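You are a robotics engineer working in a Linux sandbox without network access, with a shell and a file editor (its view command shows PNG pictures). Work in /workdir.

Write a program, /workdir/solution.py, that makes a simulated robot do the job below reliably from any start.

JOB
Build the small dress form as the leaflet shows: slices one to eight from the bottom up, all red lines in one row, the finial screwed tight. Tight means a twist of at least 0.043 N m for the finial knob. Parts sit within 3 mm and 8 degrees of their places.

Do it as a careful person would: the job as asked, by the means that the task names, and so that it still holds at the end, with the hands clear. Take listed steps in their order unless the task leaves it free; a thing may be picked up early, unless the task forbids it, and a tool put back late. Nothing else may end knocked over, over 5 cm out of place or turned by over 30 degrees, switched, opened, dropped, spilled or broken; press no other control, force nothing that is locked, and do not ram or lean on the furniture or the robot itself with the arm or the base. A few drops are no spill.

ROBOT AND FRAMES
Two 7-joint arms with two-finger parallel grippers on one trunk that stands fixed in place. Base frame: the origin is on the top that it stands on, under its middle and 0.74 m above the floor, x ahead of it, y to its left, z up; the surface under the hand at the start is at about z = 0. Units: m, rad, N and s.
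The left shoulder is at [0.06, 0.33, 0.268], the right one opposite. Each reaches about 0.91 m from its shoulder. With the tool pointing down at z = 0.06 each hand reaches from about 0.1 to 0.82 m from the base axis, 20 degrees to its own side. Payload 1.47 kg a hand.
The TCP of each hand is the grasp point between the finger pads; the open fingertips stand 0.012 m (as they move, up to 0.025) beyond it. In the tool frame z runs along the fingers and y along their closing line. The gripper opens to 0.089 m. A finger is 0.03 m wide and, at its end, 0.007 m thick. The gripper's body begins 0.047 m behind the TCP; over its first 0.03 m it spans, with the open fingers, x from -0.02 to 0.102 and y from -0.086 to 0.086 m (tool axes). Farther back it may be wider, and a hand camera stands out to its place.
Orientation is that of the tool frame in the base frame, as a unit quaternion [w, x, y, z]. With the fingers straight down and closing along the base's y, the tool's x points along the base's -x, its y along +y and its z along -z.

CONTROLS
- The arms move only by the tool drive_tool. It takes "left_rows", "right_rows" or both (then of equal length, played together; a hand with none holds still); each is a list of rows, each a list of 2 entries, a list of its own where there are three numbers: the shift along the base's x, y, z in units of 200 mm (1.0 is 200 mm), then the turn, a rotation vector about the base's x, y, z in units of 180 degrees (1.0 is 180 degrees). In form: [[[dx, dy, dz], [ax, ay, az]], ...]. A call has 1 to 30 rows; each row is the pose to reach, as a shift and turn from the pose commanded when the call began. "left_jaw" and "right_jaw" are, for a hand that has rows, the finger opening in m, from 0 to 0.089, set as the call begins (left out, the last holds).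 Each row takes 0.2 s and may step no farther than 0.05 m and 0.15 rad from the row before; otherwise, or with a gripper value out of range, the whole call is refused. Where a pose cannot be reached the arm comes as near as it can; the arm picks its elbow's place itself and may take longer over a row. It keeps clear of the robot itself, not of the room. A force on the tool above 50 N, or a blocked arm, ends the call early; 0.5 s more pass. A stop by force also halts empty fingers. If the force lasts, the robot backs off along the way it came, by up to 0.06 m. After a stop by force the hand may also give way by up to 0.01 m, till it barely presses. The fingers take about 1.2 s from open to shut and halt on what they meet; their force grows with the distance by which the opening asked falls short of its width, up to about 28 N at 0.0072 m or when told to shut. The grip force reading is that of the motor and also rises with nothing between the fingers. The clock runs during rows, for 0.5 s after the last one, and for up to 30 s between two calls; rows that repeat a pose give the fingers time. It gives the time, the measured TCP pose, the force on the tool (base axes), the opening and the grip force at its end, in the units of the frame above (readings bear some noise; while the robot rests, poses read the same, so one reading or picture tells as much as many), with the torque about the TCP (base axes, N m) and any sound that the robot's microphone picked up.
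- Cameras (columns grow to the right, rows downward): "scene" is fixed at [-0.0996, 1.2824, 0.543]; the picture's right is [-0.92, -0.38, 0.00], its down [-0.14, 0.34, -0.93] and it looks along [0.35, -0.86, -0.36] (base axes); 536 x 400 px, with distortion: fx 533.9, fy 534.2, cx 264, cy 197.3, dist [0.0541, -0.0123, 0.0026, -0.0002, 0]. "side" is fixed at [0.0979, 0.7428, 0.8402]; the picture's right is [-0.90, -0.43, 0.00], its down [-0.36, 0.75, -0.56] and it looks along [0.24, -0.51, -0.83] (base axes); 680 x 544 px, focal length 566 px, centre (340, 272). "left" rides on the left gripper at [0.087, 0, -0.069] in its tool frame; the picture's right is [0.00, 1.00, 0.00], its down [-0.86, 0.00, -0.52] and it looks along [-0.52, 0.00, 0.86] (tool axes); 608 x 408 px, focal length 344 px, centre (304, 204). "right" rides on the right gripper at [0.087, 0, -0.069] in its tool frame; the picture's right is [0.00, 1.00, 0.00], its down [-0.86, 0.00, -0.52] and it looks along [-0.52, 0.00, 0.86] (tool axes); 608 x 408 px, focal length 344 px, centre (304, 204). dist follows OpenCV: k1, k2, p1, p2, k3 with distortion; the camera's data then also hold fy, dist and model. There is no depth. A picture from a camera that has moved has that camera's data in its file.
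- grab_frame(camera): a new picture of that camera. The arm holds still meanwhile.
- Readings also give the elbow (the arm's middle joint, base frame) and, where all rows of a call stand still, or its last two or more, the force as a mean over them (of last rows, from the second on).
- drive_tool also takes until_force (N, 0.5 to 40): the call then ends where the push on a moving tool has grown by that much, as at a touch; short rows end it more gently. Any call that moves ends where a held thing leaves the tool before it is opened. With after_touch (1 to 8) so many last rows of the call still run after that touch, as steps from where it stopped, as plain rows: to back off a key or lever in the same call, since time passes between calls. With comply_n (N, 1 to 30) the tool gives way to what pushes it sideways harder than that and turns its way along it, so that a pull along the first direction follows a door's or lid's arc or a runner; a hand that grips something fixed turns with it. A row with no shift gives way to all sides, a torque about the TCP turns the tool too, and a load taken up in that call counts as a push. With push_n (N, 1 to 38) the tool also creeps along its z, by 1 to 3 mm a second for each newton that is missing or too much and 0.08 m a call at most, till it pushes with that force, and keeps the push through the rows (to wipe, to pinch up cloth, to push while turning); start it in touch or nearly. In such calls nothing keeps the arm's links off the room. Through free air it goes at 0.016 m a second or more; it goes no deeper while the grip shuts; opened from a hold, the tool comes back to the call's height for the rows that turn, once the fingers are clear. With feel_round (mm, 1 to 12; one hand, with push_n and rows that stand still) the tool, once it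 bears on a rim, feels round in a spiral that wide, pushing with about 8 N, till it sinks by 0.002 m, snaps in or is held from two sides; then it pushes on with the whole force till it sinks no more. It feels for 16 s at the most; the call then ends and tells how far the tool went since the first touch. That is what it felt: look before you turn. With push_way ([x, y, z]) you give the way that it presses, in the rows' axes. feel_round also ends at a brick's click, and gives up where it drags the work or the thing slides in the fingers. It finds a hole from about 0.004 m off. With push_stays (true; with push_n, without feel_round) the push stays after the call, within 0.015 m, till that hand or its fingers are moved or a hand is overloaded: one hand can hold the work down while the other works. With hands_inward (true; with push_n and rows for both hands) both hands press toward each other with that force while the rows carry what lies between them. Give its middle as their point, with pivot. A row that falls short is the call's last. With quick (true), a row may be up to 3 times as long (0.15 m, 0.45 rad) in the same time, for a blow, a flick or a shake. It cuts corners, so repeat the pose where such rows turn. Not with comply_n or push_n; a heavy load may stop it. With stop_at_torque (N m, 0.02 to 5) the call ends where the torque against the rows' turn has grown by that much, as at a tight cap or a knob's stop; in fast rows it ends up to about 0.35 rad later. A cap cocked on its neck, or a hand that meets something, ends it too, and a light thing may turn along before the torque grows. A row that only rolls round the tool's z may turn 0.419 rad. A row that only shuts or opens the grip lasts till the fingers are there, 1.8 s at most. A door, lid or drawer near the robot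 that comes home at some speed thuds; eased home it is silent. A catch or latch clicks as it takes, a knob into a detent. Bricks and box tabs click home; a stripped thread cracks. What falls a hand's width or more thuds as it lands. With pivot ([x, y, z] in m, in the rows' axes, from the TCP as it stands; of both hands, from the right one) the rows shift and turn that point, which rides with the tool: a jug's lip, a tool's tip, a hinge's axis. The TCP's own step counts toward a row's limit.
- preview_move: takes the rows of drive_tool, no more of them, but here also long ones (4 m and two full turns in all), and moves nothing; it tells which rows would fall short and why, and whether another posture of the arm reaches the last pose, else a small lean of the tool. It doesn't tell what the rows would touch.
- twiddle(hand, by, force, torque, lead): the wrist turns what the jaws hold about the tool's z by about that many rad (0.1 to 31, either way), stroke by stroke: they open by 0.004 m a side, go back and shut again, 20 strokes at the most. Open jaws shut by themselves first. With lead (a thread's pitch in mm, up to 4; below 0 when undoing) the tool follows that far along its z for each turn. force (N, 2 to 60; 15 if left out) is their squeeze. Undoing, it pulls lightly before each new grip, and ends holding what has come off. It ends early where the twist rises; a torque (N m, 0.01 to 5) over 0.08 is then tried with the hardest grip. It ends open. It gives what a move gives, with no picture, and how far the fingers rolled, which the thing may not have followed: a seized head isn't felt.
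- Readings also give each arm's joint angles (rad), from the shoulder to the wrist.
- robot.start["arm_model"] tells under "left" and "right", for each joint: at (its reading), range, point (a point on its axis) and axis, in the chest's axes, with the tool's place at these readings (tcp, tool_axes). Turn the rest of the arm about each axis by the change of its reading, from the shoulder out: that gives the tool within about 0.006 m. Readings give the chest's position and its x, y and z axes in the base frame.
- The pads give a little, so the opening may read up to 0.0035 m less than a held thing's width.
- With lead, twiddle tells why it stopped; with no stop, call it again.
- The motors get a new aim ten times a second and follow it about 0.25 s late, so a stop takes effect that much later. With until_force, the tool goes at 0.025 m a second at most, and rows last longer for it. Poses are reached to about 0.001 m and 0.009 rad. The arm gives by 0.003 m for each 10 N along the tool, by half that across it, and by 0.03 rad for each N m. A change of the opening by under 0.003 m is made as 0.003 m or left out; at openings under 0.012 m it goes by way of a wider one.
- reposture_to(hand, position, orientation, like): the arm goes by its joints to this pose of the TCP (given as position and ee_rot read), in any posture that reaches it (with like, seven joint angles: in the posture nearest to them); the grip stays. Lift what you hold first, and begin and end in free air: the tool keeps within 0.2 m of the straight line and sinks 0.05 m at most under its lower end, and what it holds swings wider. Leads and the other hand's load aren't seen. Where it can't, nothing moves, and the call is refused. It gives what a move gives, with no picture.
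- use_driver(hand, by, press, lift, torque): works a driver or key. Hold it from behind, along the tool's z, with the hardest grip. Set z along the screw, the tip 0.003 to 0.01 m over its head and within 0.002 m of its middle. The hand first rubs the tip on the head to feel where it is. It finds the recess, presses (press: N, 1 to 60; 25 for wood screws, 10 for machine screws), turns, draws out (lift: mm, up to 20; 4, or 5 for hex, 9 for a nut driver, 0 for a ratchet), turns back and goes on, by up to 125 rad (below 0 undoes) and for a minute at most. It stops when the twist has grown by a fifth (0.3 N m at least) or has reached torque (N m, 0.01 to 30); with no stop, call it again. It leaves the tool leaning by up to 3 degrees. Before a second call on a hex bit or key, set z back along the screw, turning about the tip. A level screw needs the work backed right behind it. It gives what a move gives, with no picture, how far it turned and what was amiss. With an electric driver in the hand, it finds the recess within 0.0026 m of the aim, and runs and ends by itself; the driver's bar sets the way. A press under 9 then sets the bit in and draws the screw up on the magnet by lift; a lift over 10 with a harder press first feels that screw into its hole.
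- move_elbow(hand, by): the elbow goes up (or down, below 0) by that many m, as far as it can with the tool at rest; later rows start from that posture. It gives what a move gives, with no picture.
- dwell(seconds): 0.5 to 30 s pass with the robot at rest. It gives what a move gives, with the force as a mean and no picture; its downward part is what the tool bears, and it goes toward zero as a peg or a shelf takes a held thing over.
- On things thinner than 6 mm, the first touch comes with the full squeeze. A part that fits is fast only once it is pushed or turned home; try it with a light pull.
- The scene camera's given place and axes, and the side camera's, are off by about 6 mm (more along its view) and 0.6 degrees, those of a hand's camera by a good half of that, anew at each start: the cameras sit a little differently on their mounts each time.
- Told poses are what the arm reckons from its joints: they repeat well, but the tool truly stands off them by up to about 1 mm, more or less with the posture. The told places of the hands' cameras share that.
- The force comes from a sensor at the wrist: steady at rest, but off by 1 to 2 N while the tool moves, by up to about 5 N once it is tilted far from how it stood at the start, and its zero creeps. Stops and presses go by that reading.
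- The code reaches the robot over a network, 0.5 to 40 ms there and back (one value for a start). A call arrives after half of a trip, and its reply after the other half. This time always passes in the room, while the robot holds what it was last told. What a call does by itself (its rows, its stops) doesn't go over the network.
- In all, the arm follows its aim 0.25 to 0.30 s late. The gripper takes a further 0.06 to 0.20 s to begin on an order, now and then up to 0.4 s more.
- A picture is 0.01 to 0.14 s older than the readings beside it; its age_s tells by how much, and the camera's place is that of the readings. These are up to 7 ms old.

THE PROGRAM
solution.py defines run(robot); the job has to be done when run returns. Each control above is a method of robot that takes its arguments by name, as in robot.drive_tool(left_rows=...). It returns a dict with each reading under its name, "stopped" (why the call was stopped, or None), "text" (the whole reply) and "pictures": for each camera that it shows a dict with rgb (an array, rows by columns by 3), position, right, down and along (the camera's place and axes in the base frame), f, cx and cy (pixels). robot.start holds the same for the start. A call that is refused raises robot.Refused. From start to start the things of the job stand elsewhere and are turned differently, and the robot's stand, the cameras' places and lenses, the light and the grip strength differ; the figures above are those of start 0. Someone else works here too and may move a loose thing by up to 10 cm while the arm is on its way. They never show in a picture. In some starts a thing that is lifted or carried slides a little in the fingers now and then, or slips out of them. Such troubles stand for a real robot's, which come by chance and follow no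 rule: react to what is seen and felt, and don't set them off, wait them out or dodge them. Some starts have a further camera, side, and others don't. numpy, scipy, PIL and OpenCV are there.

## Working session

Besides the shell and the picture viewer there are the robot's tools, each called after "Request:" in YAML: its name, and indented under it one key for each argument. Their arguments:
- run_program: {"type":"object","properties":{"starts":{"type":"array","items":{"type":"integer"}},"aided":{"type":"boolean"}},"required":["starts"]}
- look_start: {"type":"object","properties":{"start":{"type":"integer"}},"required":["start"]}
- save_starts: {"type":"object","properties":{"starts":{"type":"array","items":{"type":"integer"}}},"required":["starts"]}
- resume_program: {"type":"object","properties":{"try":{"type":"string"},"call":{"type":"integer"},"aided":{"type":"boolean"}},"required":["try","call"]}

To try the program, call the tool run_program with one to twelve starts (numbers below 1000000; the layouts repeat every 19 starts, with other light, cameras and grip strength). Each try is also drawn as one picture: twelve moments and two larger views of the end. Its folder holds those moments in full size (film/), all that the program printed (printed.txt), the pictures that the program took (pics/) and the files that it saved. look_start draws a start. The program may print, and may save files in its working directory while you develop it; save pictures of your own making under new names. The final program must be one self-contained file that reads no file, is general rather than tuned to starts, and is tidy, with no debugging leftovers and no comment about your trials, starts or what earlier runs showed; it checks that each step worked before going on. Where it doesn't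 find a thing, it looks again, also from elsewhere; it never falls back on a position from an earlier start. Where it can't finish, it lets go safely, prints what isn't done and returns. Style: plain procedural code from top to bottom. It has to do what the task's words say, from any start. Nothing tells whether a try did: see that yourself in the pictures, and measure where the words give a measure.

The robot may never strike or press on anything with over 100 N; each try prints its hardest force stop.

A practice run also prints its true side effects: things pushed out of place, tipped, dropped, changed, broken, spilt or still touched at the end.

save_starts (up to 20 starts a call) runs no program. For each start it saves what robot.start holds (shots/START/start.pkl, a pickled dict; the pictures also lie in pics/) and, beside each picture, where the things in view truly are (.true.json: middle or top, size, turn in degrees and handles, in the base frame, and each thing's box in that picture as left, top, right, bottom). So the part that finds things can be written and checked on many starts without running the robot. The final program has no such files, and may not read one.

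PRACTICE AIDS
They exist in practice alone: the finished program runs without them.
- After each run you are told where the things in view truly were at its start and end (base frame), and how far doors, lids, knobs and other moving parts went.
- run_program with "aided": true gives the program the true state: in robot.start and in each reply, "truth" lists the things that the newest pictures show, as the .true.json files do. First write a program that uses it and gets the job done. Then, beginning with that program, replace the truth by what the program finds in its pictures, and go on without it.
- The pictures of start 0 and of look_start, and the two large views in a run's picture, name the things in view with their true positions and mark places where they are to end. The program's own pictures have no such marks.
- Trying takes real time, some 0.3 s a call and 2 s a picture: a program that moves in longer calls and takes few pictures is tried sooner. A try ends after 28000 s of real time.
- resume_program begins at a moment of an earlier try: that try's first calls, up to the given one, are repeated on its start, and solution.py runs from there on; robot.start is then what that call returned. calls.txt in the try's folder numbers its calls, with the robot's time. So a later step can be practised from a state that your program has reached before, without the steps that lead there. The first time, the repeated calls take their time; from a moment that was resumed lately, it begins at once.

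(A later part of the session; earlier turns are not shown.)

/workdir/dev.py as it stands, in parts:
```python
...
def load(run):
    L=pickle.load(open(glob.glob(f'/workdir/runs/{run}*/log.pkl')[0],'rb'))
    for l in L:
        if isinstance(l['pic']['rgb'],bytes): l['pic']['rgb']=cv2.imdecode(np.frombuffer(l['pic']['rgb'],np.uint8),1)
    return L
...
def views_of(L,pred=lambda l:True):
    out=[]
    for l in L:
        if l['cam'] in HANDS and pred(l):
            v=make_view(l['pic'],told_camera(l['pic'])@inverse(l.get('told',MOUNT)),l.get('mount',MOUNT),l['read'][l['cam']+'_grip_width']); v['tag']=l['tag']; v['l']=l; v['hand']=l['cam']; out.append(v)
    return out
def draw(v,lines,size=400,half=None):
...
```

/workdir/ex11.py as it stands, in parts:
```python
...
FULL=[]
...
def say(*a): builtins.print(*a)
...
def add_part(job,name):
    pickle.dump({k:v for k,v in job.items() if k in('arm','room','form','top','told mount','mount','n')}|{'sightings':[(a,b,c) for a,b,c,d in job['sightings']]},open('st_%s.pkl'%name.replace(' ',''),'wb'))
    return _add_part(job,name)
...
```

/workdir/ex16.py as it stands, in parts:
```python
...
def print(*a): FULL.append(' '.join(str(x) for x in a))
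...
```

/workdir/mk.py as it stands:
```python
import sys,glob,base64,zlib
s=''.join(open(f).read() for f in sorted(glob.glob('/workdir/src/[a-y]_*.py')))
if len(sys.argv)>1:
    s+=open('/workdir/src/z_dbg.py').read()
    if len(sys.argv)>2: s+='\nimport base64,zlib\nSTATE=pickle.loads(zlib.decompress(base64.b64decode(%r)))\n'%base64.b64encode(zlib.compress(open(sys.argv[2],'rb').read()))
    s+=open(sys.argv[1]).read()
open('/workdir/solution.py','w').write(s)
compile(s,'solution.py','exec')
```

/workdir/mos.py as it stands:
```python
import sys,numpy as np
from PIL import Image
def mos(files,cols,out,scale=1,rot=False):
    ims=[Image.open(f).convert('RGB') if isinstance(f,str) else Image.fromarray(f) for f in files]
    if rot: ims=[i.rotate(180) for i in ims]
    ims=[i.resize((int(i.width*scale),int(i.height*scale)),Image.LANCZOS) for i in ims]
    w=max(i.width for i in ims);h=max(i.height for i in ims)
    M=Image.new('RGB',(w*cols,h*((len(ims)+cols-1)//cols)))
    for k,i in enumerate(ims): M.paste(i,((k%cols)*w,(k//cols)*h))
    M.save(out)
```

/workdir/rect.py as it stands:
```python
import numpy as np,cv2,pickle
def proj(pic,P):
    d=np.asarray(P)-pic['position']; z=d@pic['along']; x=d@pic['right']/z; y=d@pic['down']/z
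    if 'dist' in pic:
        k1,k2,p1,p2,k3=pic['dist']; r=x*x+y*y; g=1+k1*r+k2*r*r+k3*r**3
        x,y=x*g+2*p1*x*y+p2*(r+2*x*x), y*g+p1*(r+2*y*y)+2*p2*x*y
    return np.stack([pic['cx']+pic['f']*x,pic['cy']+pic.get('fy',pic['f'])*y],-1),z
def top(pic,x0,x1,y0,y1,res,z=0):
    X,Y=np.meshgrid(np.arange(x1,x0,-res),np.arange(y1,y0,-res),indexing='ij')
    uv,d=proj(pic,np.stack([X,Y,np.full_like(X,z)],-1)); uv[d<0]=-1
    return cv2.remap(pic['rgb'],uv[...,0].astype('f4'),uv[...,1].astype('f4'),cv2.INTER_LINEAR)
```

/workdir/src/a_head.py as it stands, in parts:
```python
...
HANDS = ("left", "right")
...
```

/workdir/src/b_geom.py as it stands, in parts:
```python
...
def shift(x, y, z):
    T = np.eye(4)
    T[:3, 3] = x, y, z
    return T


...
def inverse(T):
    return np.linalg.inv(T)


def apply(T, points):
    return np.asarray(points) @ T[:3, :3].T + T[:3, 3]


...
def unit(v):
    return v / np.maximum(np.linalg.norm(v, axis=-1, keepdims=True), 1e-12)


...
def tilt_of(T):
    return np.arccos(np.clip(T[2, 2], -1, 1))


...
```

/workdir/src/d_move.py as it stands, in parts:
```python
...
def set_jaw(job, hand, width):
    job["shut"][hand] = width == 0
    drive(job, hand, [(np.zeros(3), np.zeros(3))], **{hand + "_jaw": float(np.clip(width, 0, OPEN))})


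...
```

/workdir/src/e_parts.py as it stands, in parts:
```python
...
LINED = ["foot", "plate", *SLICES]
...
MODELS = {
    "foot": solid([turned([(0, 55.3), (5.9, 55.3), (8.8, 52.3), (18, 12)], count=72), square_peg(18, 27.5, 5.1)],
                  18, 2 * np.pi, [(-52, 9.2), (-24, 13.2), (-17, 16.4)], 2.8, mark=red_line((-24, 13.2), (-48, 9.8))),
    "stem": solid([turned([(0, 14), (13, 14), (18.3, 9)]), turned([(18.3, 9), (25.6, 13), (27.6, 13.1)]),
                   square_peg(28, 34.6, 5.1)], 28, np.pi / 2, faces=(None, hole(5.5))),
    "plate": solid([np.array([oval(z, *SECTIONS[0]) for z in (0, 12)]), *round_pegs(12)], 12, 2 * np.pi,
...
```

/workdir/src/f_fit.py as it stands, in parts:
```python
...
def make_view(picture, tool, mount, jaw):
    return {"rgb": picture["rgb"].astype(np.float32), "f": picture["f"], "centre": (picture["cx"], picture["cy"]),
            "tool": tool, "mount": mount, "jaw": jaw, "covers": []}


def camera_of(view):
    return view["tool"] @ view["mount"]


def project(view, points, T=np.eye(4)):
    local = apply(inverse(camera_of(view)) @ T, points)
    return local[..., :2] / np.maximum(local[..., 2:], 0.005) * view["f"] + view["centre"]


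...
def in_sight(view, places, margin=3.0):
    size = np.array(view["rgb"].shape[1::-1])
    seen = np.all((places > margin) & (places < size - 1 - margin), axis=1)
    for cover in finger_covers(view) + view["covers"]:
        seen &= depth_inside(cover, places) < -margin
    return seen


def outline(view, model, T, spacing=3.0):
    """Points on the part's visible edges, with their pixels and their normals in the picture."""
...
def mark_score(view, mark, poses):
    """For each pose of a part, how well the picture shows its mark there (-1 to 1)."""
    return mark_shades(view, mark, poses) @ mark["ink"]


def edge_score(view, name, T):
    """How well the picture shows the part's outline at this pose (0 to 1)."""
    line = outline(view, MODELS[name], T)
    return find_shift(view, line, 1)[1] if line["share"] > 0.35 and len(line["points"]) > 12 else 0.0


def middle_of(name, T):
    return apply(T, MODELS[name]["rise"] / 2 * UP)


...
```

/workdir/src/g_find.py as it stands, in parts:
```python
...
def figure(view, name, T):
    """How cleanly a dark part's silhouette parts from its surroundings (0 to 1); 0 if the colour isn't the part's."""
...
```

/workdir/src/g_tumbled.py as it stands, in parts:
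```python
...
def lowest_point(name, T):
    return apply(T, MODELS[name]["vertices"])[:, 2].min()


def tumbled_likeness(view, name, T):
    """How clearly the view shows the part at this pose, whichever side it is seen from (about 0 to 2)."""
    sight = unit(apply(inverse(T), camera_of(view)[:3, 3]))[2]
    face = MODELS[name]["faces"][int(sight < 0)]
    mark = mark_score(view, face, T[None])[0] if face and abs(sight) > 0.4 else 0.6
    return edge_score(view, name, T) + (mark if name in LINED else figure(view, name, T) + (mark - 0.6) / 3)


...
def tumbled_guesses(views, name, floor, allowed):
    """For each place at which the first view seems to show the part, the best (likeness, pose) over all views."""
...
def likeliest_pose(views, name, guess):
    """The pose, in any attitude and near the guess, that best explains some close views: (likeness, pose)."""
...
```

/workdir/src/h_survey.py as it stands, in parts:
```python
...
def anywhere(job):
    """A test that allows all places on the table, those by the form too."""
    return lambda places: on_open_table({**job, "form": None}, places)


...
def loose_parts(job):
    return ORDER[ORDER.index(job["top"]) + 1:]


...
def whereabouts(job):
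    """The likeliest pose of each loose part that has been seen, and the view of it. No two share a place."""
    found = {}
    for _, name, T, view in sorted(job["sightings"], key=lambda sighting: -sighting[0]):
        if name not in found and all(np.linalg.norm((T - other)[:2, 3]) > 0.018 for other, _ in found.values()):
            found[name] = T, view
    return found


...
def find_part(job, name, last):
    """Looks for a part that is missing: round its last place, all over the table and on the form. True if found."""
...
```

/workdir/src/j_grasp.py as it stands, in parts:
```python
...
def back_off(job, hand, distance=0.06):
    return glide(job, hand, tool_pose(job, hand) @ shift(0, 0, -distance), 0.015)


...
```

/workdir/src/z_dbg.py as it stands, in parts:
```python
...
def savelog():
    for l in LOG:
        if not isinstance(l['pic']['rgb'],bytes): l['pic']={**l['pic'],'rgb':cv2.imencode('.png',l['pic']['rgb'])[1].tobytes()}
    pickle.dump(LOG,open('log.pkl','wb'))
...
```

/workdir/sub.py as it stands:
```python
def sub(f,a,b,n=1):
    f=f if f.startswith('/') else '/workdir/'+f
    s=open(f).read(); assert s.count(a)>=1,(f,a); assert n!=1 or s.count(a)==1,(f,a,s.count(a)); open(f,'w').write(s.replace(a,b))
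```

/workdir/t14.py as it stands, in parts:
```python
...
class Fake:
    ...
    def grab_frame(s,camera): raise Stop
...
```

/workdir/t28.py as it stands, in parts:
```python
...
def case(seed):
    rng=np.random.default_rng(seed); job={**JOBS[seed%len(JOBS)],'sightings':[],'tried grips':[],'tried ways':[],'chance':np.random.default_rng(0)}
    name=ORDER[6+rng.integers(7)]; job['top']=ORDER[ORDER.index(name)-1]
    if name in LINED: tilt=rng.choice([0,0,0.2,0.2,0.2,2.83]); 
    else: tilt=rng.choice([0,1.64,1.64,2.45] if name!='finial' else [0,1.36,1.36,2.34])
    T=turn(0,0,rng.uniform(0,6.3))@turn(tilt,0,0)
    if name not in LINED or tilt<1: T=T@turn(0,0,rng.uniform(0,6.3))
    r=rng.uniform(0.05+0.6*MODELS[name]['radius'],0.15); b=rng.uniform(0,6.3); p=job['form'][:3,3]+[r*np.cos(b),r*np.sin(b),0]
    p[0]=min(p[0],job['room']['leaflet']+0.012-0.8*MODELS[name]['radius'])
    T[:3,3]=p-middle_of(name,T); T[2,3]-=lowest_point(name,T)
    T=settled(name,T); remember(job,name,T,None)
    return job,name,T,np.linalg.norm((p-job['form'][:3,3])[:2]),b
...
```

View /workdir/runs/034_start113/film.png

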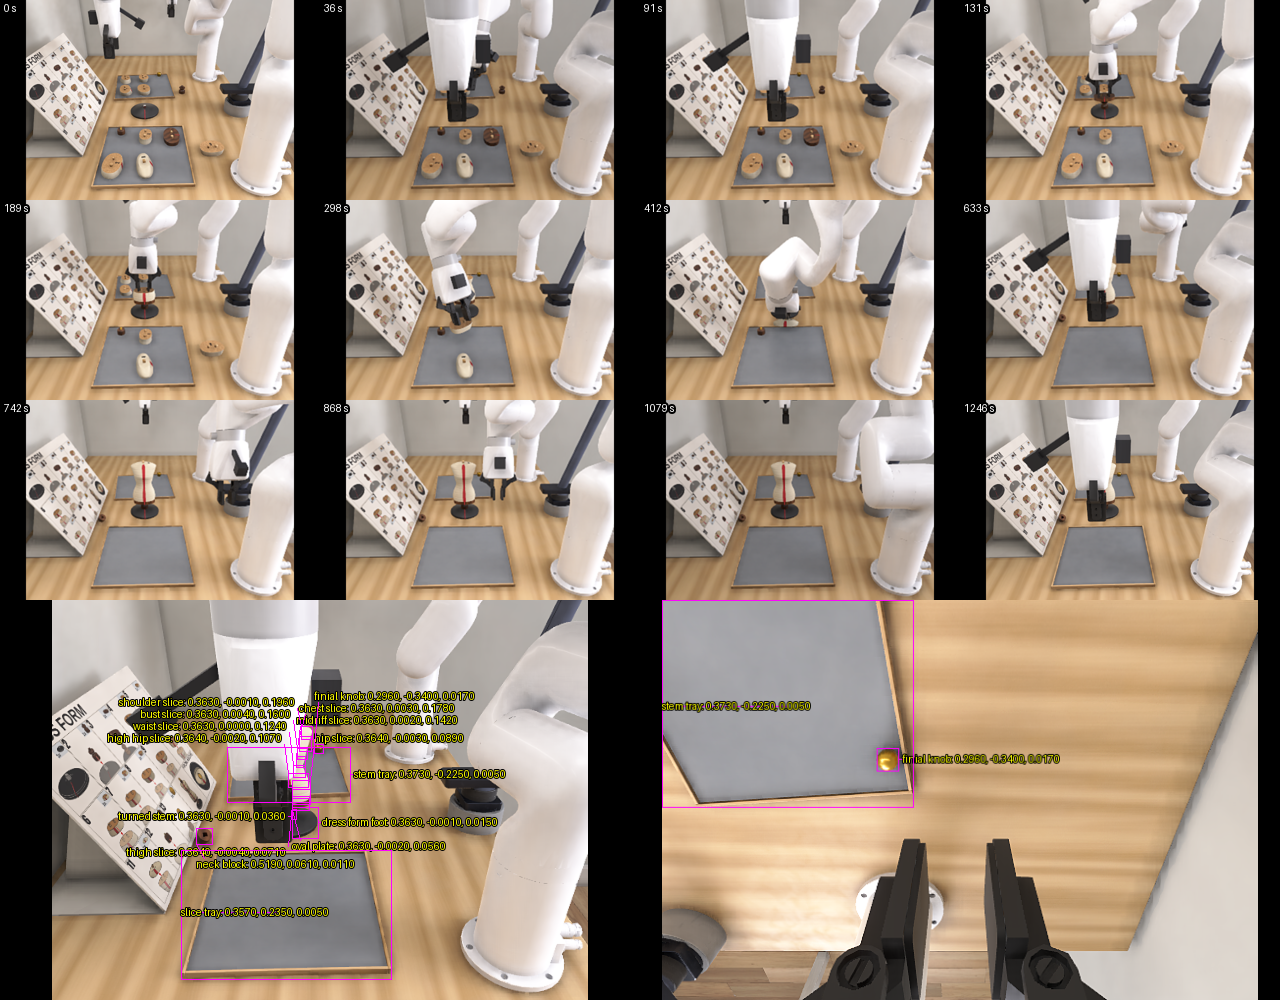

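```bash
cd /workdir; export OMP_NUM_THREADS=1 OPENBLAS_NUM_THREADS=1; cat dev.py; cat t23.py; cat > t31.py <<'E'
from dev import *
import pickle
L=load('034_start113'); V=views_of(L)
st=pickle.load(open('runs/034_start113/st_neckblock.pkl','rb')); print(st['room'])
P=np.array([[0.519,0.061,0.012]]); ims=[]
for v in V:
    if v['l']['n']>362:
        p=project(v,P); 
        if in_sight(v,p)[0] and apply(inverse(camera_of(v)),P)[0,2]>0:
            d=np.linalg.norm(camera_of(v)[:3,3]-P[0]); print(v['l']['n'],v['tag'],p.round(),round(d,2))
            x,y=p[0].astype(int); im=cv2.copyMakeBorder(v['rgb'].astype(np.uint8),200,200,200,200,0)
            c=cv2.resize(im[y+140:y+260,x+140:x+260],None,fx=3,fy=3,interpolation=cv2.INTER_CUBIC)[::-1,::-1].copy(); cv2.putText(c,str(v['l']['n'])+v['tag'][:8],(5,18),0,0.6,(0,0,255),2); ims.append(c)
mos(ims[:20],5,'v/a.png')
E
python3 t31.py
```

```text
import pickle,glob,os,sys,time,json
from mos import mos
from rect import proj
for _f in sorted(glob.glob('/workdir/src/[a-y]_*.py')): exec(compile(open(_f).read(),_f,'exec'))
def load(run):
    L=pickle.load(open(glob.glob(f'/workdir/runs/{run}*/log.pkl')[0],'rb'))
    for l in L:
        if isinstance(l['pic']['rgb'],bytes): l['pic']['rgb']=cv2.imdecode(np.frombuffer(l['pic']['rgb'],np.uint8),1)
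    return L
def start_of(s): return pickle.load(open(f'/workdir/shots/{s%19}/start.pkl','rb'))
TRUTH=pickle.load(open('/workdir/truth0.pkl','rb'))
def crop(l,c,half,size=300):
    uv,z=proj(l['pic'],np.array(c,float)); r=half*l['pic']['f']/z
    M=np.array([[2*r/size,0,uv[0]-r],[0,2*r/size,uv[1]-r]])
    return cv2.warpAffine(l['pic']['rgb'],M,(size,size),flags=cv2.INTER_CUBIC|cv2.WARP_INVERSE_MAP)[::-1,::-1]

MOUNT = shift(0.0868, 0, -0.0694) @ turn(0, -0.5425, 0) @ turn(0, 0, np.pi / 2)
NAME=dict(zip(ORDER,['dress form foot','turned stem','oval plate','thigh slice','hip slice','high hip slice','waist slice','midriff slice','bust slice','chest slice','shoulder slice','neck block','finial knob']))
SHORT={v:k for k,v in NAME.items()}
def true_pose(t,name):
    b=MODELS[name]['body']; return upright(t['centre'][0],t['centre'][1],t['foot_top_z'][0],np.radians(t['yaw']))@shift(0,-(b[:,1].max()+b[:,1].min())/2,0)
def views_of(L,pred=lambda l:True):
    out=[]
    for l in L:
        if l['cam'] in HANDS and pred(l):
            v=make_view(l['pic'],told_camera(l['pic'])@inverse(l.get('told',MOUNT)),l.get('mount',MOUNT),l['read'][l['cam']+'_grip_width']); v['tag']=l['tag']; v['l']=l; v['hand']=l['cam']; out.append(v)
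    return out
def draw(v,lines,size=400,half=None):
    if isinstance(lines,dict): lines=[lines]
    pl=np.vstack([l['places'] for l in lines])
    if len(pl)==0: return cv2.resize(v['rgb'].astype(np.uint8),(size,size))[::-1,::-1]
    c=(pl.min(0)+pl.max(0))/2; r=half or (np.ptp(pl,axis=0).max()*0.6+4); k=size/(2*r)
    im=cv2.warpAffine(v['rgb'],np.array([[1/k,0,c[0]-r],[0,1/k,c[1]-r]]),(size,size),flags=cv2.INTER_CUBIC|cv2.WARP_INVERSE_MAP).clip(0,255).astype(np.uint8)
    for j,line in enumerate(lines):
      for i,p in enumerate(line['places']):
        q=((p-c+r)*k*16).astype(int); cv2.circle(im,tuple(q),16,(0,255,255) if line['red'][i] else [(0,255,0),(255,0,255),(0,0,255)][j%3],-1,cv2.LINE_AA,4)
    return im[::-1,::-1]
def dif(A,B):
    E=inverse(A)@B; return np.r_[E[:3,3]*1000,np.degrees(rotvec(E))].round(1)
from t21 import *
cv2.setNumThreads(1)
def centre(name,T):
    v=MODELS[name]['vertices']; return apply(T,(v.min(0)+v.max(0))/2)
for run in sys.argv[1:]:
    for e in exams(run):
        if os.environ.get("ONLY") and (e["name"] in LINED)!=(os.environ["ONLY"]=="L"): continue
        if os.environ.get("NAME") and e["name"]!=os.environ["NAME"]: continue
        n=e['name']; t0=time.time(); sc,T=likeliest_pose(e['views'],n,e['guess']); t=e['truth']
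        d=(centre(n,T)-t['centre'])*1000 if t else None
        ok=t and np.linalg.norm(d)<4 and abs(np.degrees(tilt_of(T))-t['tilt'])<12
        print('%s %s #%d %-10s v%d lik %.2f edge %.2f tilt %.0f/%s d %s low %.0f  %.0fs'%('  ' if ok else 'XX',run[4:],e['n'],n,len(e['views']),sc,np.mean([edge_score(v,n,T) for v in e['views']]),np.degrees(tilt_of(T)),t and t['tilt'],t and d.round().astype(int),lowest_point(n,T)*1000,time.time()-t0))
        for v in e['views']: v.pop('maps',None)
{'leaflet': np.float64(0.5278907673793891), 'middle': np.float64(0.0016050838788061342)}
366 find_part neck block [[206.  31.]] 0.28
375 close_views  [[ 70. 235.]] 0.43
378 find_part neck block [[287.  92.]] 0.26
381 close_views  [[292. 149.]] 0.19
383 close_views  [[292. 145.]] 0.19
386 close_views  [[294. 131.]] 0.19
397 close_views  [[480. 184.]] 0.24
402 find_part neck block [[404. 161.]] 0.29
404 find_part neck block [[467.  77.]] 0.29
416 close_views  [[ 46. 355.]] 0.59
438 find_part neck block [[568. 383.]] 0.65
447 close_views  [[459. 313.]] 0.57
489 find_part neck block [[395.  56.]] 0.28
492 close_views  [[515. 228.]] 0.39
507 close_views  [[541. 308.]] 0.44
539 close_views  [[459. 340.]] 0.34
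625 find_part neck block [[469. 316.]] 0.44
665 find_part neck block [[ 66. 392.]] 0.44
675 close_views  [[162. 276.]] 0.33
710 close_views  [[171. 357.]] 0.98
733 find_part neck block [[292.  81.]] 0.27
756 close_views  [[362. 240.]] 0.21
758 close_views  [[256. 205.]] 0.23
761 close_views  [[355. 206.]] 0.24
783 find_part neck block [[352. 125.]] 0.28
795 close_views  [[ 73. 376.]] 0.69
804 close_views  [[451.  68.]] 0.42
```

View /workdir/v/a.png

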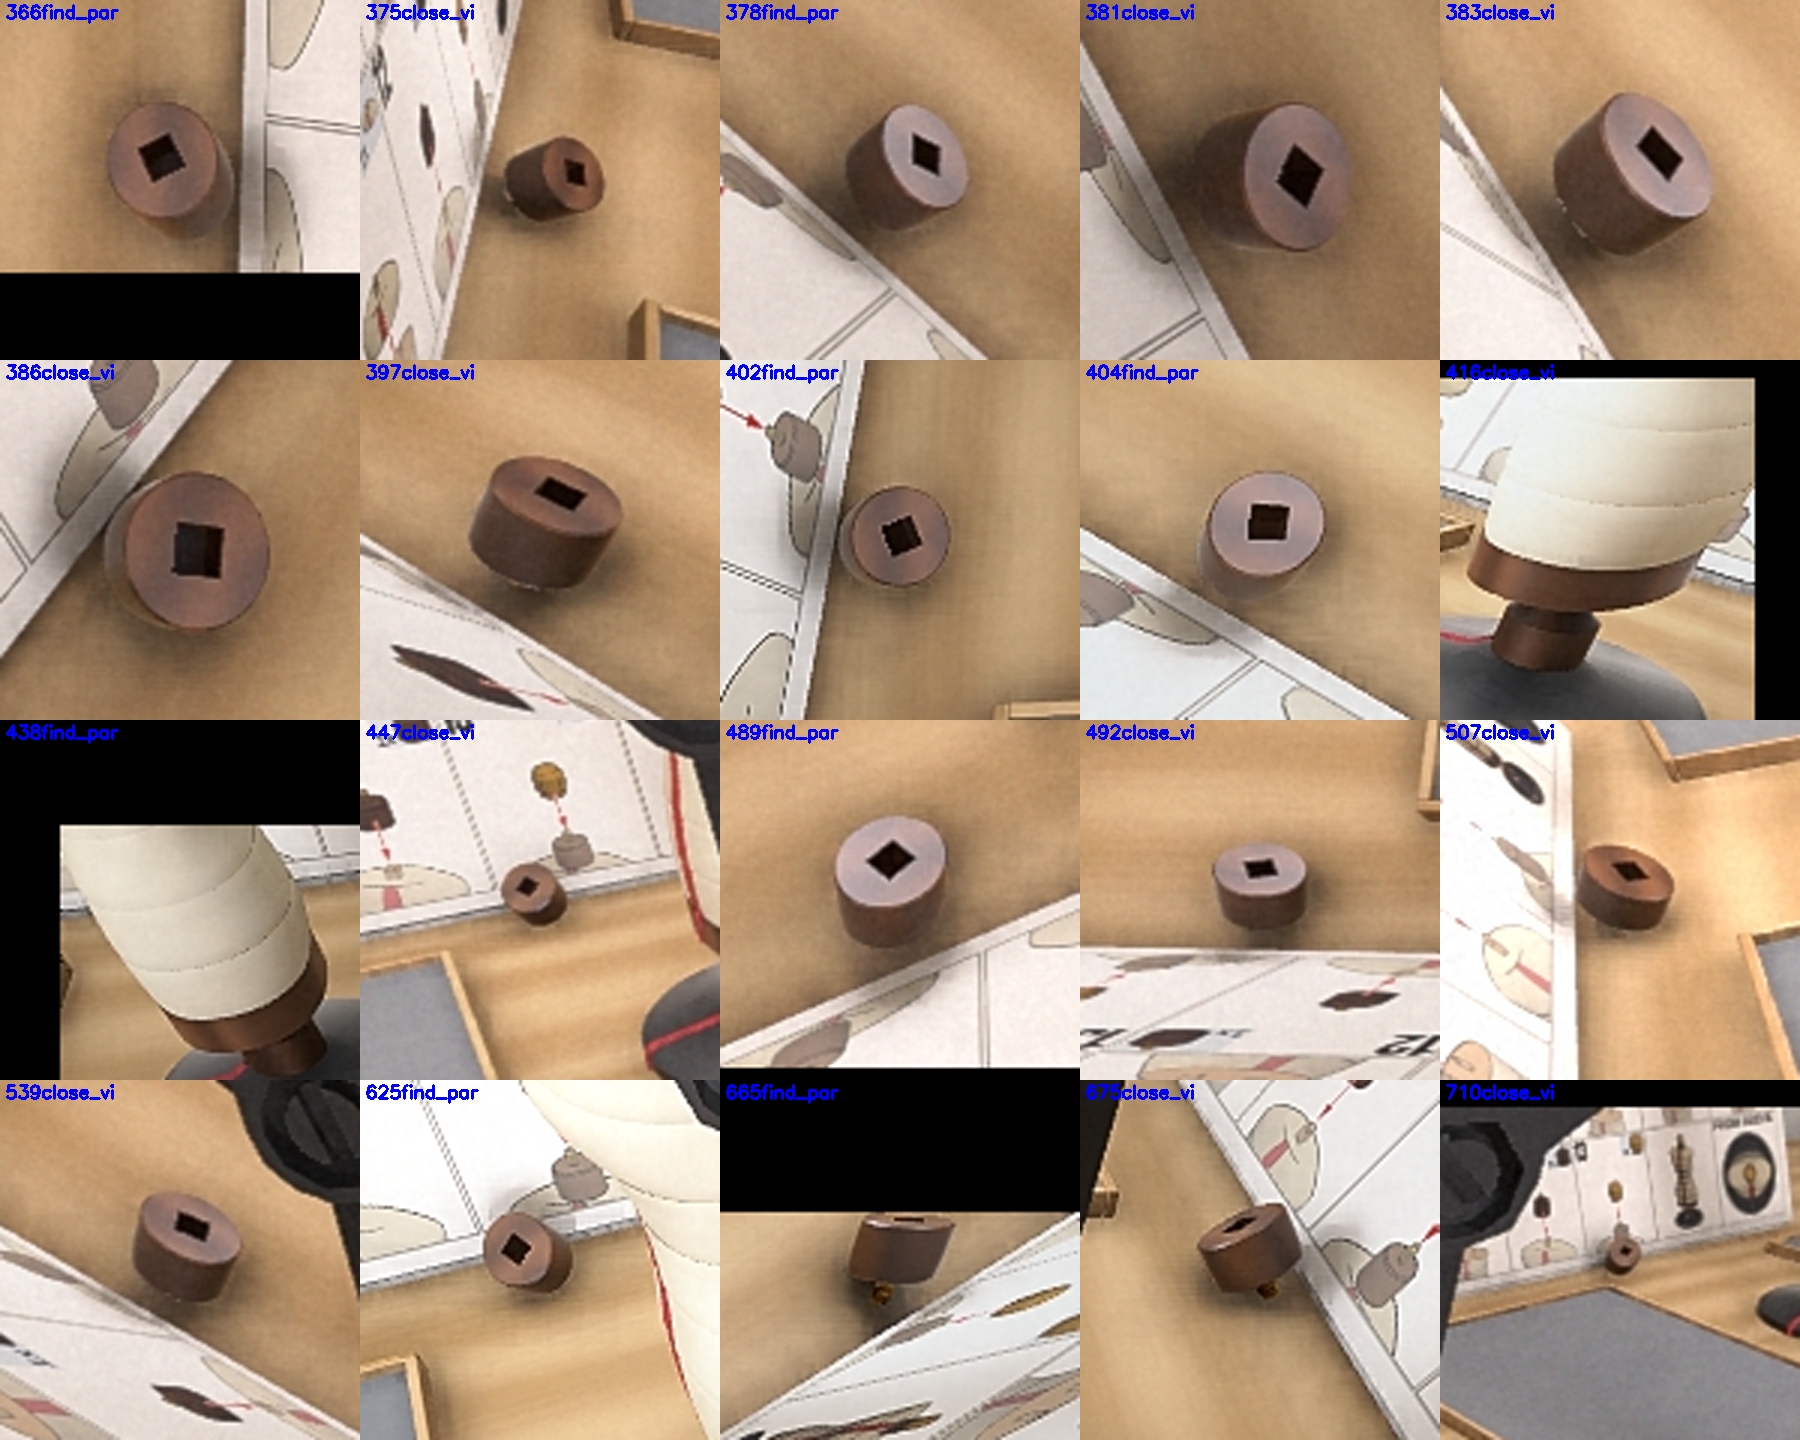

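```bash
cd /workdir; export OMP_NUM_THREADS=1 OPENBLAS_NUM_THREADS=1; cat t21.py; cat > t32.py <<'E'
from dev import *
import pickle
L=load('034_start113'); V={v['l']['n']:v for v in views_of(L)}
st=pickle.load(open('runs/034_start113/st_neckblock.pkl','rb')); st['sightings']=[]
name='neck block'; ims=[]
for n in (366,378,402,404,489):
    g=tumbled_guesses([V[n]],name,0.003,anywhere(st))
    print(n,[(round(s,2),middle_of(name,T).round(3),round(np.degrees(tilt_of(T)))) for s,T in g])
    if n==378: guess=[T for s,T in g if np.linalg.norm(middle_of(name,T)[:2]-[0.519,0.061])<0.02][0]
views=[V[n] for n in (381,383,386)]
s,T=likeliest_pose(views,name,guess); print(s,middle_of(name,T),np.degrees(tilt_of(T)),lowest_point(name,T))
for v in views:
    sight = unit(apply(inverse(T), camera_of(v)[:3, 3]))[2]
    print(edge_score(v,name,T),figure(v,name,T),mark_score(v,MODELS[name]['faces'][1],T[None]),sight)
    ims.append(draw(v,outline(v,MODELS[name],T),500))
mos(ims,3,'v/a.png')
E
python3 t32.py
```

```text
from dev import *
def exams(run):
    V=views_of(load(run)); out=[]
    for i,v in enumerate(V):
        e=v['l'].get('examine')
        if e:
            t=[t for t in v['l']['read'].get('truth',[]) if t['name']==NAME[e['name']]]
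            out.append({**e,'views':V[i-e['count']+1:i+1],'truth':t[0] if t else None,'n':v['l']['n'],'run':run})
    return out
if __name__=='__main__':
    ims=[]
    for run in ('025_start0','025_start2','025_start5'):
        for e in exams(run):
            if e['name']=='stem' and e['found'] is not None and abs(np.degrees(tilt_of(e['found']))-94)<5:
                best=max((fit_freely(e['views'],'stem',e['found']@turn(0,0,s)) for s in np.arange(9)*np.pi/18),key=lambda T:np.mean([edge_score(v,'stem',T) for v in e['views']]))
                print(run,e['n'],[round(float(edge_score(v,'stem',best)),2) for v in e['views']])
                v=min(e['views'],key=lambda v:abs(unit(apply(inverse(best),camera_of(v)[:3,3]))[2]))
                # rectified side view, 12 px/mm
                eye=apply(inverse(best),camera_of(v)[:3,3]); side=unit(np.cross(UP,eye)); Z,R=np.meshgrid(np.arange(-3,39,1/12),np.arange(-17,17,1/12))
                im=pixels(v['rgb'],project(v,(R[...,None]*side+Z[...,None]*UP)/1000,best)); im=np.clip((im/255)**0.6*255,0,255).astype(np.uint8).copy()
                for z in range(0,36,5): cv2.line(im,((z+3)*12,0),((z+3)*12,408),(0,255,255),1)
                for r in (-14,-10,10,14): cv2.line(im,(0,(r+17)*12),(504,(r+17)*12),(0,255,0),1)
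                cv2.putText(im,'%.2f'%unit(eye)[2],(5,18),0,0.6,(0,0,255),2); ims.append(im)
    mos(ims,3,'v/a.png')
366 [(np.float64(0.97), array([0.662, 0.343, 0.017]), 144), (np.float64(0.9), array([0.658, 0.272, 0.019]), 88), (np.float64(0.85), array([0.644, 0.265, 0.017]), 126), (np.float64(0.82), array([0.523, 0.065, 0.017]), 89), (np.float64(0.75), array([0.354, 0.044, 0.015]), 83), (np.float64(0.67), array([0.518, 0.063, 0.013]), 140), (np.float32(0.46), array([0.403, 0.031, 0.018]), 87)]
378 [(np.float64(1.29), array([0.529, 0.06 , 0.014]), 96), (np.float64(1.07), array([ 0.384, -0.001,  0.019]), 151), (np.float64(1.04), array([0.497, 0.172, 0.016]), 107), (np.float64(0.79), array([0.467, 0.102, 0.017]), 92), (np.float64(0.77), array([ 0.39 , -0.034,  0.016]), 88), (np.float64(0.65), array([0.485, 0.11 , 0.015]), 92), (np.float64(0.6), array([ 0.497, -0.091,  0.018]), 43)]
402 [(np.float64(1.12), array([0.365, 0.001, 0.017]), 130), (np.float64(0.72), array([0.519, 0.063, 0.016]), 144), (np.float64(0.62), array([ 0.337, -0.014,  0.016]), 46), (np.float32(0.37), array([0.373, 0.048, 0.018]), 112)]
404 [(np.float64(1.0), array([0.37 , 0.001, 0.017]), 127), (np.float64(0.91), array([0.33 , 0.004, 0.017]), 114), (np.float64(0.91), array([ 0.493, -0.085,  0.019]), 107), (np.float64(0.8), array([ 0.397, -0.07 ,  0.02 ]), 149), (np.float64(0.79), array([0.527, 0.065, 0.017]), 100), (np.float64(0.7), array([0.512, 0.061, 0.012]), 143), (np.float32(0.36), array([0.248, 0.362, 0.017]), 124)]
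489 [(np.float64(1.42), array([0.649, 0.264, 0.018]), 123), (np.float64(1.1), array([0.522, 0.062, 0.015]), 66), (np.float64(0.65), array([0.374, 0.01 , 0.019]), 144), (np.float64(0.56), array([0.629, 0.316, 0.017]), 104)]
0.790627786382654 [0.51689601 0.06295244 0.01254331] 141.97273947267377 -0.0012443081946128774
0.5239473 0.0 [0.98744827] -0.735477905868028
0.660479 0.251346734988832 [0.99140531] -0.5684905173615112
0.5500014 0.0 [0.97947323] -0.9407328541412255
```

View /workdir/v/a.png

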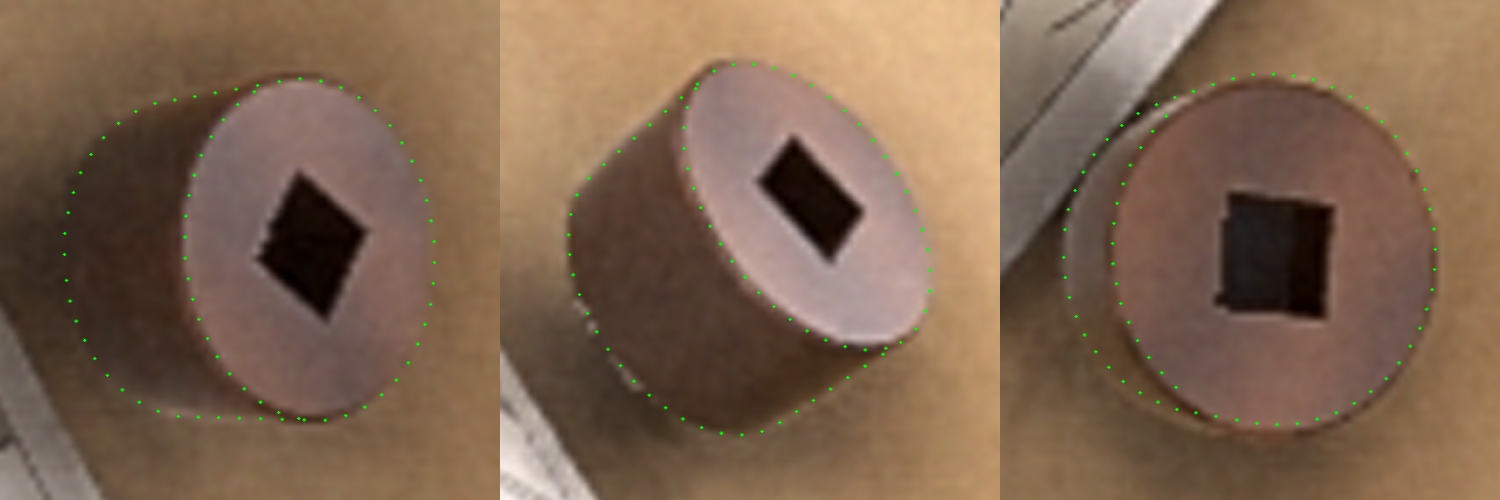

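```bash
cd /workdir; export OMP_NUM_THREADS=1 OPENBLAS_NUM_THREADS=1; R=$(ls -d runs/027_start* | sed 's/runs.//' | tr '\n' ' '); echo $R; (ONLY=R timeout 280 python3 t23.py $R > /tmp/before.txt 2>&1 &) ; sleep 5; python3 - <<'E'
from sub import sub
sub('src/g_tumbled.py','''    return edge_score(view, name, T) + (mark if name in LINED else figure(view, name, T) + (mark - 0.6) / 3)''','''    if name in LINED:
        return edge_score(view, name, T) + mark
    return edge_score(view, name, T) + max(figure(view, name, T) + (mark - 0.6) / 3, mark - 0.4)    # a face may shine''')
E
ONLY=R timeout 280 python3 t23.py $R > /tmp/after.txt 2>&1; sleep 10; paste -d'\n' /tmp/before.txt /tmp/after.txt | cut -c1-140; python3 t32.py | cut -c1-330
```

```text
027_start11 027_start13 027_start2 027_start8
366 [(np.float64(1.12), array([0.518, 0.063, 0.013]), 140), (np.float64(0.97), array([0.662, 0.343, 0.017]), 144), (np.float64(0.9), array([0.658, 0.272, 0.019]), 88), (np.float64(0.85), array([0.644, 0.265, 0.017]), 126), (np.float64(0.82), array([0.53 , 0.061, 0.019]), 47), (np.float64(0.75), array([0.354, 0.044, 0.015]), 83),
378 [(np.float64(1.29), array([0.529, 0.06 , 0.014]), 96), (np.float64(1.07), array([ 0.384, -0.001,  0.019]), 151), (np.float64(1.04), array([0.497, 0.172, 0.016]), 107), (np.float64(0.79), array([0.467, 0.102, 0.017]), 92), (np.float64(0.77), array([ 0.39 , -0.034,  0.016]), 88), (np.float64(0.65), array([0.485, 0.11 , 0.015])
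402 [(np.float64(1.17), array([0.519, 0.063, 0.016]), 144), (np.float64(1.12), array([0.365, 0.001, 0.017]), 130), (np.float64(0.62), array([ 0.337, -0.014,  0.016]), 46), (np.float32(0.57), array([0.373, 0.048, 0.018]), 112)]
404 [(np.float64(1.16), array([0.512, 0.061, 0.012]), 143), (np.float64(1.03), array([0.52 , 0.064, 0.018]), 129), (np.float64(1.0), array([0.37 , 0.001, 0.017]), 127), (np.float64(0.91), array([0.33 , 0.004, 0.017]), 114), (np.float64(0.91), array([ 0.493, -0.085,  0.019]), 107), (np.float64(0.8), array([ 0.397, -0.07 ,  0.02 ]
489 [(np.float64(1.42), array([0.649, 0.264, 0.018]), 123), (np.float64(1.1), array([0.522, 0.062, 0.015]), 66), (np.float64(0.65), array([0.374, 0.01 , 0.019]), 144), (np.float64(0.56), array([0.629, 0.316, 0.017]), 104)]
1.1642514971551423 [0.51689601 0.06295244 0.01254331] 141.97273947267377 -0.0012443081946128774
0.5239473 0.0 [0.98744827] -0.735477905868028
0.660479 0.251346734988832 [0.99140531] -0.5684905173615112
0.5500014 0.0 [0.97947323] -0.9407328541412255
```

```bash
cd /workdir; cat ex15.py; ls -d runs/02[5-7]_*; cat /tmp/before.txt /tmp/after.txt | head; cat > t33.py <<'E'
# re-judge all false examinations of 034_113 with the new likeness
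from dev import *
cv2.setNumThreads(1)
L=load('034_start113'); V=views_of(L); groups=[]; cur=[]
for v in V:
    if v['l']['n']<363: continue
    if v['tag'].startswith('close_views'):
        cur.append(v)
        if len(cur)==3: groups.append(cur); cur=[]
    elif cur: groups.append(cur); cur=[]
name='neck block'
for g in groups:
    if len(g)<2: continue
    # the place: the point that the tools' axes aim at
    A=np.zeros((3,3)); b=np.zeros(3)
    for v in g:
        T=v['tool']@shift(0.02,0,0); d=T[:3,2]; M=np.eye(3)-np.outer(d,d); A+=M; b+=M@T[:3,3]
    A[2,2]+=0.05; b[2]+=0.05*0.015
    p=np.linalg.solve(A,b); guess=shift(p[0],p[1],0.003)
    s,T=likeliest_pose(g,name,guess); print(g[-1]['l']['n'],p.round(3),'%.2f'%s,middle_of(name,T).round(3),round(np.degrees(tilt_of(T))),'edge %.2f'%np.mean([edge_score(v,name,T) for v in g]),flush=True)
    for v in g: v.pop('maps',None)
E
export OMP_NUM_THREADS=1 OPENBLAS_NUM_THREADS=1; timeout 500 python3 t33.py
```

```text
def centre(name,T):
    v=MODELS[name]['vertices']; return apply(T,(v.min(0)+v.max(0))/2)
def truth_of(job,name):
    t=[t for t in job['now'].get('truth',[]) if t['name']==LONG[name]]
    return t[0] if t else None
_examine=examine
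def examine(job,name,guess):
    n0=len(LOG); r=_examine(job,name,guess)
    if len(LOG)>n0: LOG[-1]['examine']={'name':name,'guess':guess,'count':len(LOG)-n0,'found':whereabouts(job)[name][0] if r else None}
    job['exams']=job.get('exams',0)+1
    return r
def drop(job,name,rng):
    hand,grip,_=plan_grip(job,name)
    if hand is None or grasp(job,hand,name,whereabouts(job)[name][0],*grip) is None: return None
    back_off(job,hand)
    h=rng.choice([0.1,0.16,0.22]); side=1 if hand=='left' else -1
    for k in range(20):
        goal=pointing_down(rng.uniform(0.22,job['room']['leaflet']-0.08),job['room']['middle']+side*rng.uniform(0.05,0.3),h+0.04,rng.uniform(0,6.3),rng.uniform(0.6,1.3))
        if travel(job,hand,goal): break
    set_jaw(job,hand,jaw_of(job,hand)+0.02); call(job,'dwell',seconds=1.5); set_jaw(job,hand,0.02)
    return tool_pose(job,hand)
def run(robot):
    job=new_job(robot); rng=np.random.default_rng(int(abs(robot.start['pictures']['left']['rgb'].sum()))%100000)
    try:
        if not get_ready(job): return
        for name in ['stem','finial','neck block','plate',*rng.permutation(SLICES)[:3]]:
            name=str(name); job.update({"tried grips": [], "tried ways": []})
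            if name not in whereabouts(job): continue
            last=drop(job,name,rng); out=[name,'#%d'%job['n']]
            if last is None: continue
            for k in range(7):
                job['exams']=0
                if not find_part(job,name,last):
                    call(job,'grab_frame',camera='scene'); t=truth_of(job,name); out.append('LOST ex%d %s'%(job['exams'],t and (t['centre'],t['tilt']))); break
                T=whereabouts(job)[name][0]; t=truth_of(job,name)
                out.append('[#%d ex%d t%.0f/%s d%s]'%(job['n'],job['exams'],np.degrees(tilt_of(T)),t and t['tilt'],t and ((centre(name,T)-t['centre'])*1000).round().astype(int)))
                if tilt_of(T)<0.04: out.append('OK'); break
                hand,grip,_=plan_grip(job,name)
                if hand is None: out.append('NOGRIP'); break
                if make_room(job,name,T@grip[0],grip[1]): out.append('ROOM'); last=T; forget(job,name); continue
                last=move_part(job,name,hand,grip,False); forget(job,name)
            say(*out); FULL.append(' '.join(out))
    finally:
        savelog(); open('full.txt','w').write('\n'.join(FULL)); pickle.dump({k:v for k,v in job.items() if k in('arm','room','form','top','told mount','mount','n')},open('st.pkl','wb'))
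runs/025_start0
runs/025_start2
runs/025_start5
runs/026_start0
runs/026_start2
runs/026_start5
runs/026_start8
runs/027_start11
runs/027_start13
runs/027_start2
runs/027_start8
375 [0.655 0.31  0.016] -0.03 [0.651 0.307 0.011] 5 edge 0.12
386 [0.529 0.06  0.014] 1.18 [0.517 0.062 0.013] 142 edge 0.59
397 [0.497 0.172 0.016] 0.51 [0.492 0.132 0.016] 84 edge 0.26
418 [ 0.053 -0.077  0.017] 0.68 [ 0.037 -0.048  0.015] 122 edge 0.19
447 [0.113 0.041 0.017] -0.12 [0.119 0.039 0.011] 1 edge 0.11
461 [ 0.038 -0.444  0.015] 0.51 [ 0.023 -0.401  0.016] 140 edge 0.21
477 [0.262 0.473 0.019] 0.54 [0.26  0.484 0.013] 89 edge 0.34
507 [0.42  0.371 0.017] 0.62 [0.426 0.373 0.016] 131 edge 0.25
519 [0.16  0.001 0.017] -0.06 [0.153 0.002 0.009] 2 edge 0.11
534 [0.121 0.267 0.017] 0.66 [0.115 0.275 0.014] 69 edge 0.22
559 [ 0.112  0.306 -0.155] -0.14 [0.105 0.309 0.011] 1 edge 0.12
563 [0.208 0.291 0.015] 0.57 [0.223 0.297 0.016] 60 edge 0.26
604 [0.246 0.1   0.018] 0.67 [0.24  0.118 0.017] 65 edge 0.28
615 [ 0.158 -0.06   0.018] -0.13 [ 0.166 -0.062  0.011] 2 edge 0.09
642 [ 0.325 -0.363  0.017] 0.51 [ 0.332 -0.358  0.018] 66 edge 0.27
649 [ 0.283 -0.366  0.017] 0.99 [ 0.296 -0.34   0.013] 26 edge 0.46
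675 [ 0.396 -0.095  0.017] 0.53 [ 0.387 -0.092  0.016] 124 edge 0.22
687 [0.561 0.252 0.015] 0.54 [0.554 0.258 0.017] 69 edge 0.19
699 [ 0.246 -0.099  0.02 ] 0.58 [ 0.261 -0.101  0.018] 104 edge 0.28
710 [0.057 0.712 0.018] 0.60 [0.054 0.709 0.022] 83 edge 0.28
721 [0.116 0.72  0.016] 0.56 [0.117 0.728 0.019] 88 edge 0.29
750 [0.131 0.015 0.017] -0.11 [0.124 0.012 0.01 ] 3 edge 0.12
761 [0.521 0.127 0.016] 0.55 [0.478 0.124 0.017] 57 edge 0.24
781 [0.315 0.786 0.018] 0.74 [0.302 0.797 0.014] 79 edge 0.37
795 [-0.052  0.143  0.018] -0.03 [-0.061  0.141  0.01 ] 3 edge 0.17
810 [ 0.357 -0.     0.172] 0.59 [ 0.367 -0.017  0.014] 85 edge 0.24
```

```bash
cd /workdir; cat ex11.py > ex17.py; cat >> ex17.py <<'E'

def run(robot):
    global JOB
    job={'robot':robot,'now':dict(robot.start),'chance':np.random.default_rng(0),'shut':dict.fromkeys(HANDS,False),'tried grips':[],'tried ways':[],**STATE}
    last={n:T for _,n,T in sorted(STATE['sightings'],key=lambda s:s[0])}; job['sightings']=[]
    JOB=job
    job['lens']={h:make_view(robot.grab_frame(camera=h)['pictures'][h],None,None,0) for h in HANDS}
    try:
        back_off(job,'left',0.03); set_jaw(job,'left',0.02)
        for name in loose_parts(job):
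            say(find_part(job,name,last[name]), add_part(job,name))
    finally:
        savelog(); open('full.txt','w').write('\n'.join(FULL))
E
python3 mk.py ex17.py runs/034_start113/st_neckblock.pkl; sed -n '360,367p' runs/034_start113/calls.txt; export OMP_NUM_THREADS=1 OPENBLAS_NUM_THREADS=1; (ONLY=R timeout 900 python3 -u t23.py 027_start11 027_start13 027_start2 027_start8 > /tmp/after.txt 2>&1 &)
```

```text
360 465.1 s drive_tool
361 466.5 s drive_tool
362 468.0 s drive_tool
363 468.9 s drive_tool
364 470.1 s drive_tool
365 471.5 s reposture_to
366 471.5 s grab_frame
367 475.3 s reposture_to
```

Request:
resume_program:
  try: "034_start113"
  call: 362

```text
start 113: the program ran to its end; ended at 782 s after 221 calls; force stops 0; side effects: none; picture: runs/035_start113/film.png
truly, at the start (base frame, m): dress form foot middle [0.363, -0.001, 0.015], turned -178.0 degrees; turned stem middle [0.198, -0.158, 0.018], turned 79.0 degrees; oval plate middle [0.272, 0.173, 0.016], turned -90.0 degrees; thigh slice middle [0.371, -0.163, 0.019], turned -82.0 degrees; hip slice middle [0.445, 0.297, 0.019], turned -97.0 degrees; high hip slice middle [0.465, -0.281, 0.019], turned -77.0 degrees; waist slice middle [0.356, 0.173, 0.019], turned -93.0 degrees; midriff slice middle [0.374, -0.288, 0.019], turned -80.0 degrees; bust slice middle [0.154, 0.229, 0.013], turned 8.0 degrees; chest slice middle [0.45, -0.158, 0.019], turned -84.0 degrees; shoulder slice middle [0.356, 0.297, 0.019], turned -82.0 degrees; neck block middle [0.438, 0.143, 0.018], turned -178.0 degrees; finial knob middle [0.296, -0.34, 0.017], turned 19.0 degrees; dress form leaflet middle [0.632, 0.035, 0.133], turned -91.0 degrees; slice tray middle [0.357,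 0.235, 0.005], turned -90.0 degrees; stem tray middle [0.373, -0.225, 0.005], turned -86.0 degrees
truly, at the end (base frame, m): dress form foot middle [0.363, -0.001, 0.015], turned -178.0 degrees; turned stem middle [0.363, -0.001, 0.036], turned 93.0 degrees; oval plate middle [0.363, -0.003, 0.056], turned -177.0 degrees; thigh slice middle [0.364, -0.004, 0.071], turned -177.0 degrees; hip slice middle [0.364, -0.003, 0.089], turned -177.0 degrees; high hip slice middle [0.364, -0.002, 0.107], turned -177.0 degrees; waist slice middle [0.363, 0.0, 0.124], turned -177.0 degrees; midriff slice middle [0.363, 0.002, 0.142], turned -177.0 degrees; bust slice middle [0.363, 0.003, 0.16], turned -177.0 degrees; chest slice middle [0.363, 0.003, 0.178], turned -177.0 degrees; shoulder slice middle [0.363, -0.001, 0.196], turned -177.0 degrees; neck block middle [0.363, -0.002, 0.213], turned 93.0 degrees; finial knob middle [0.363, -0.002, 0.234], turned 111.0 degrees; yellow t-shirt middle [0.341, 0.557, 0.032], its own corners (two of the hem, then the upper outer ends) [[0.337, 0.636, 0.001], [0.345, 0.564, 0.001], [0.243, 0.508, 0.001], [0.418, 0.612, 0.001]], the middle of its top edge [0.318, 0.473, 0.005], 20% lying open; slice tray middle [0.357, 0.235, 0.005], turned -90.0 degrees; dress form leaflet middle [0.639, 0.033, 0.133], turned -91.0 degrees
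#377 t505 grasp left neck block -> None
True True
True True
```

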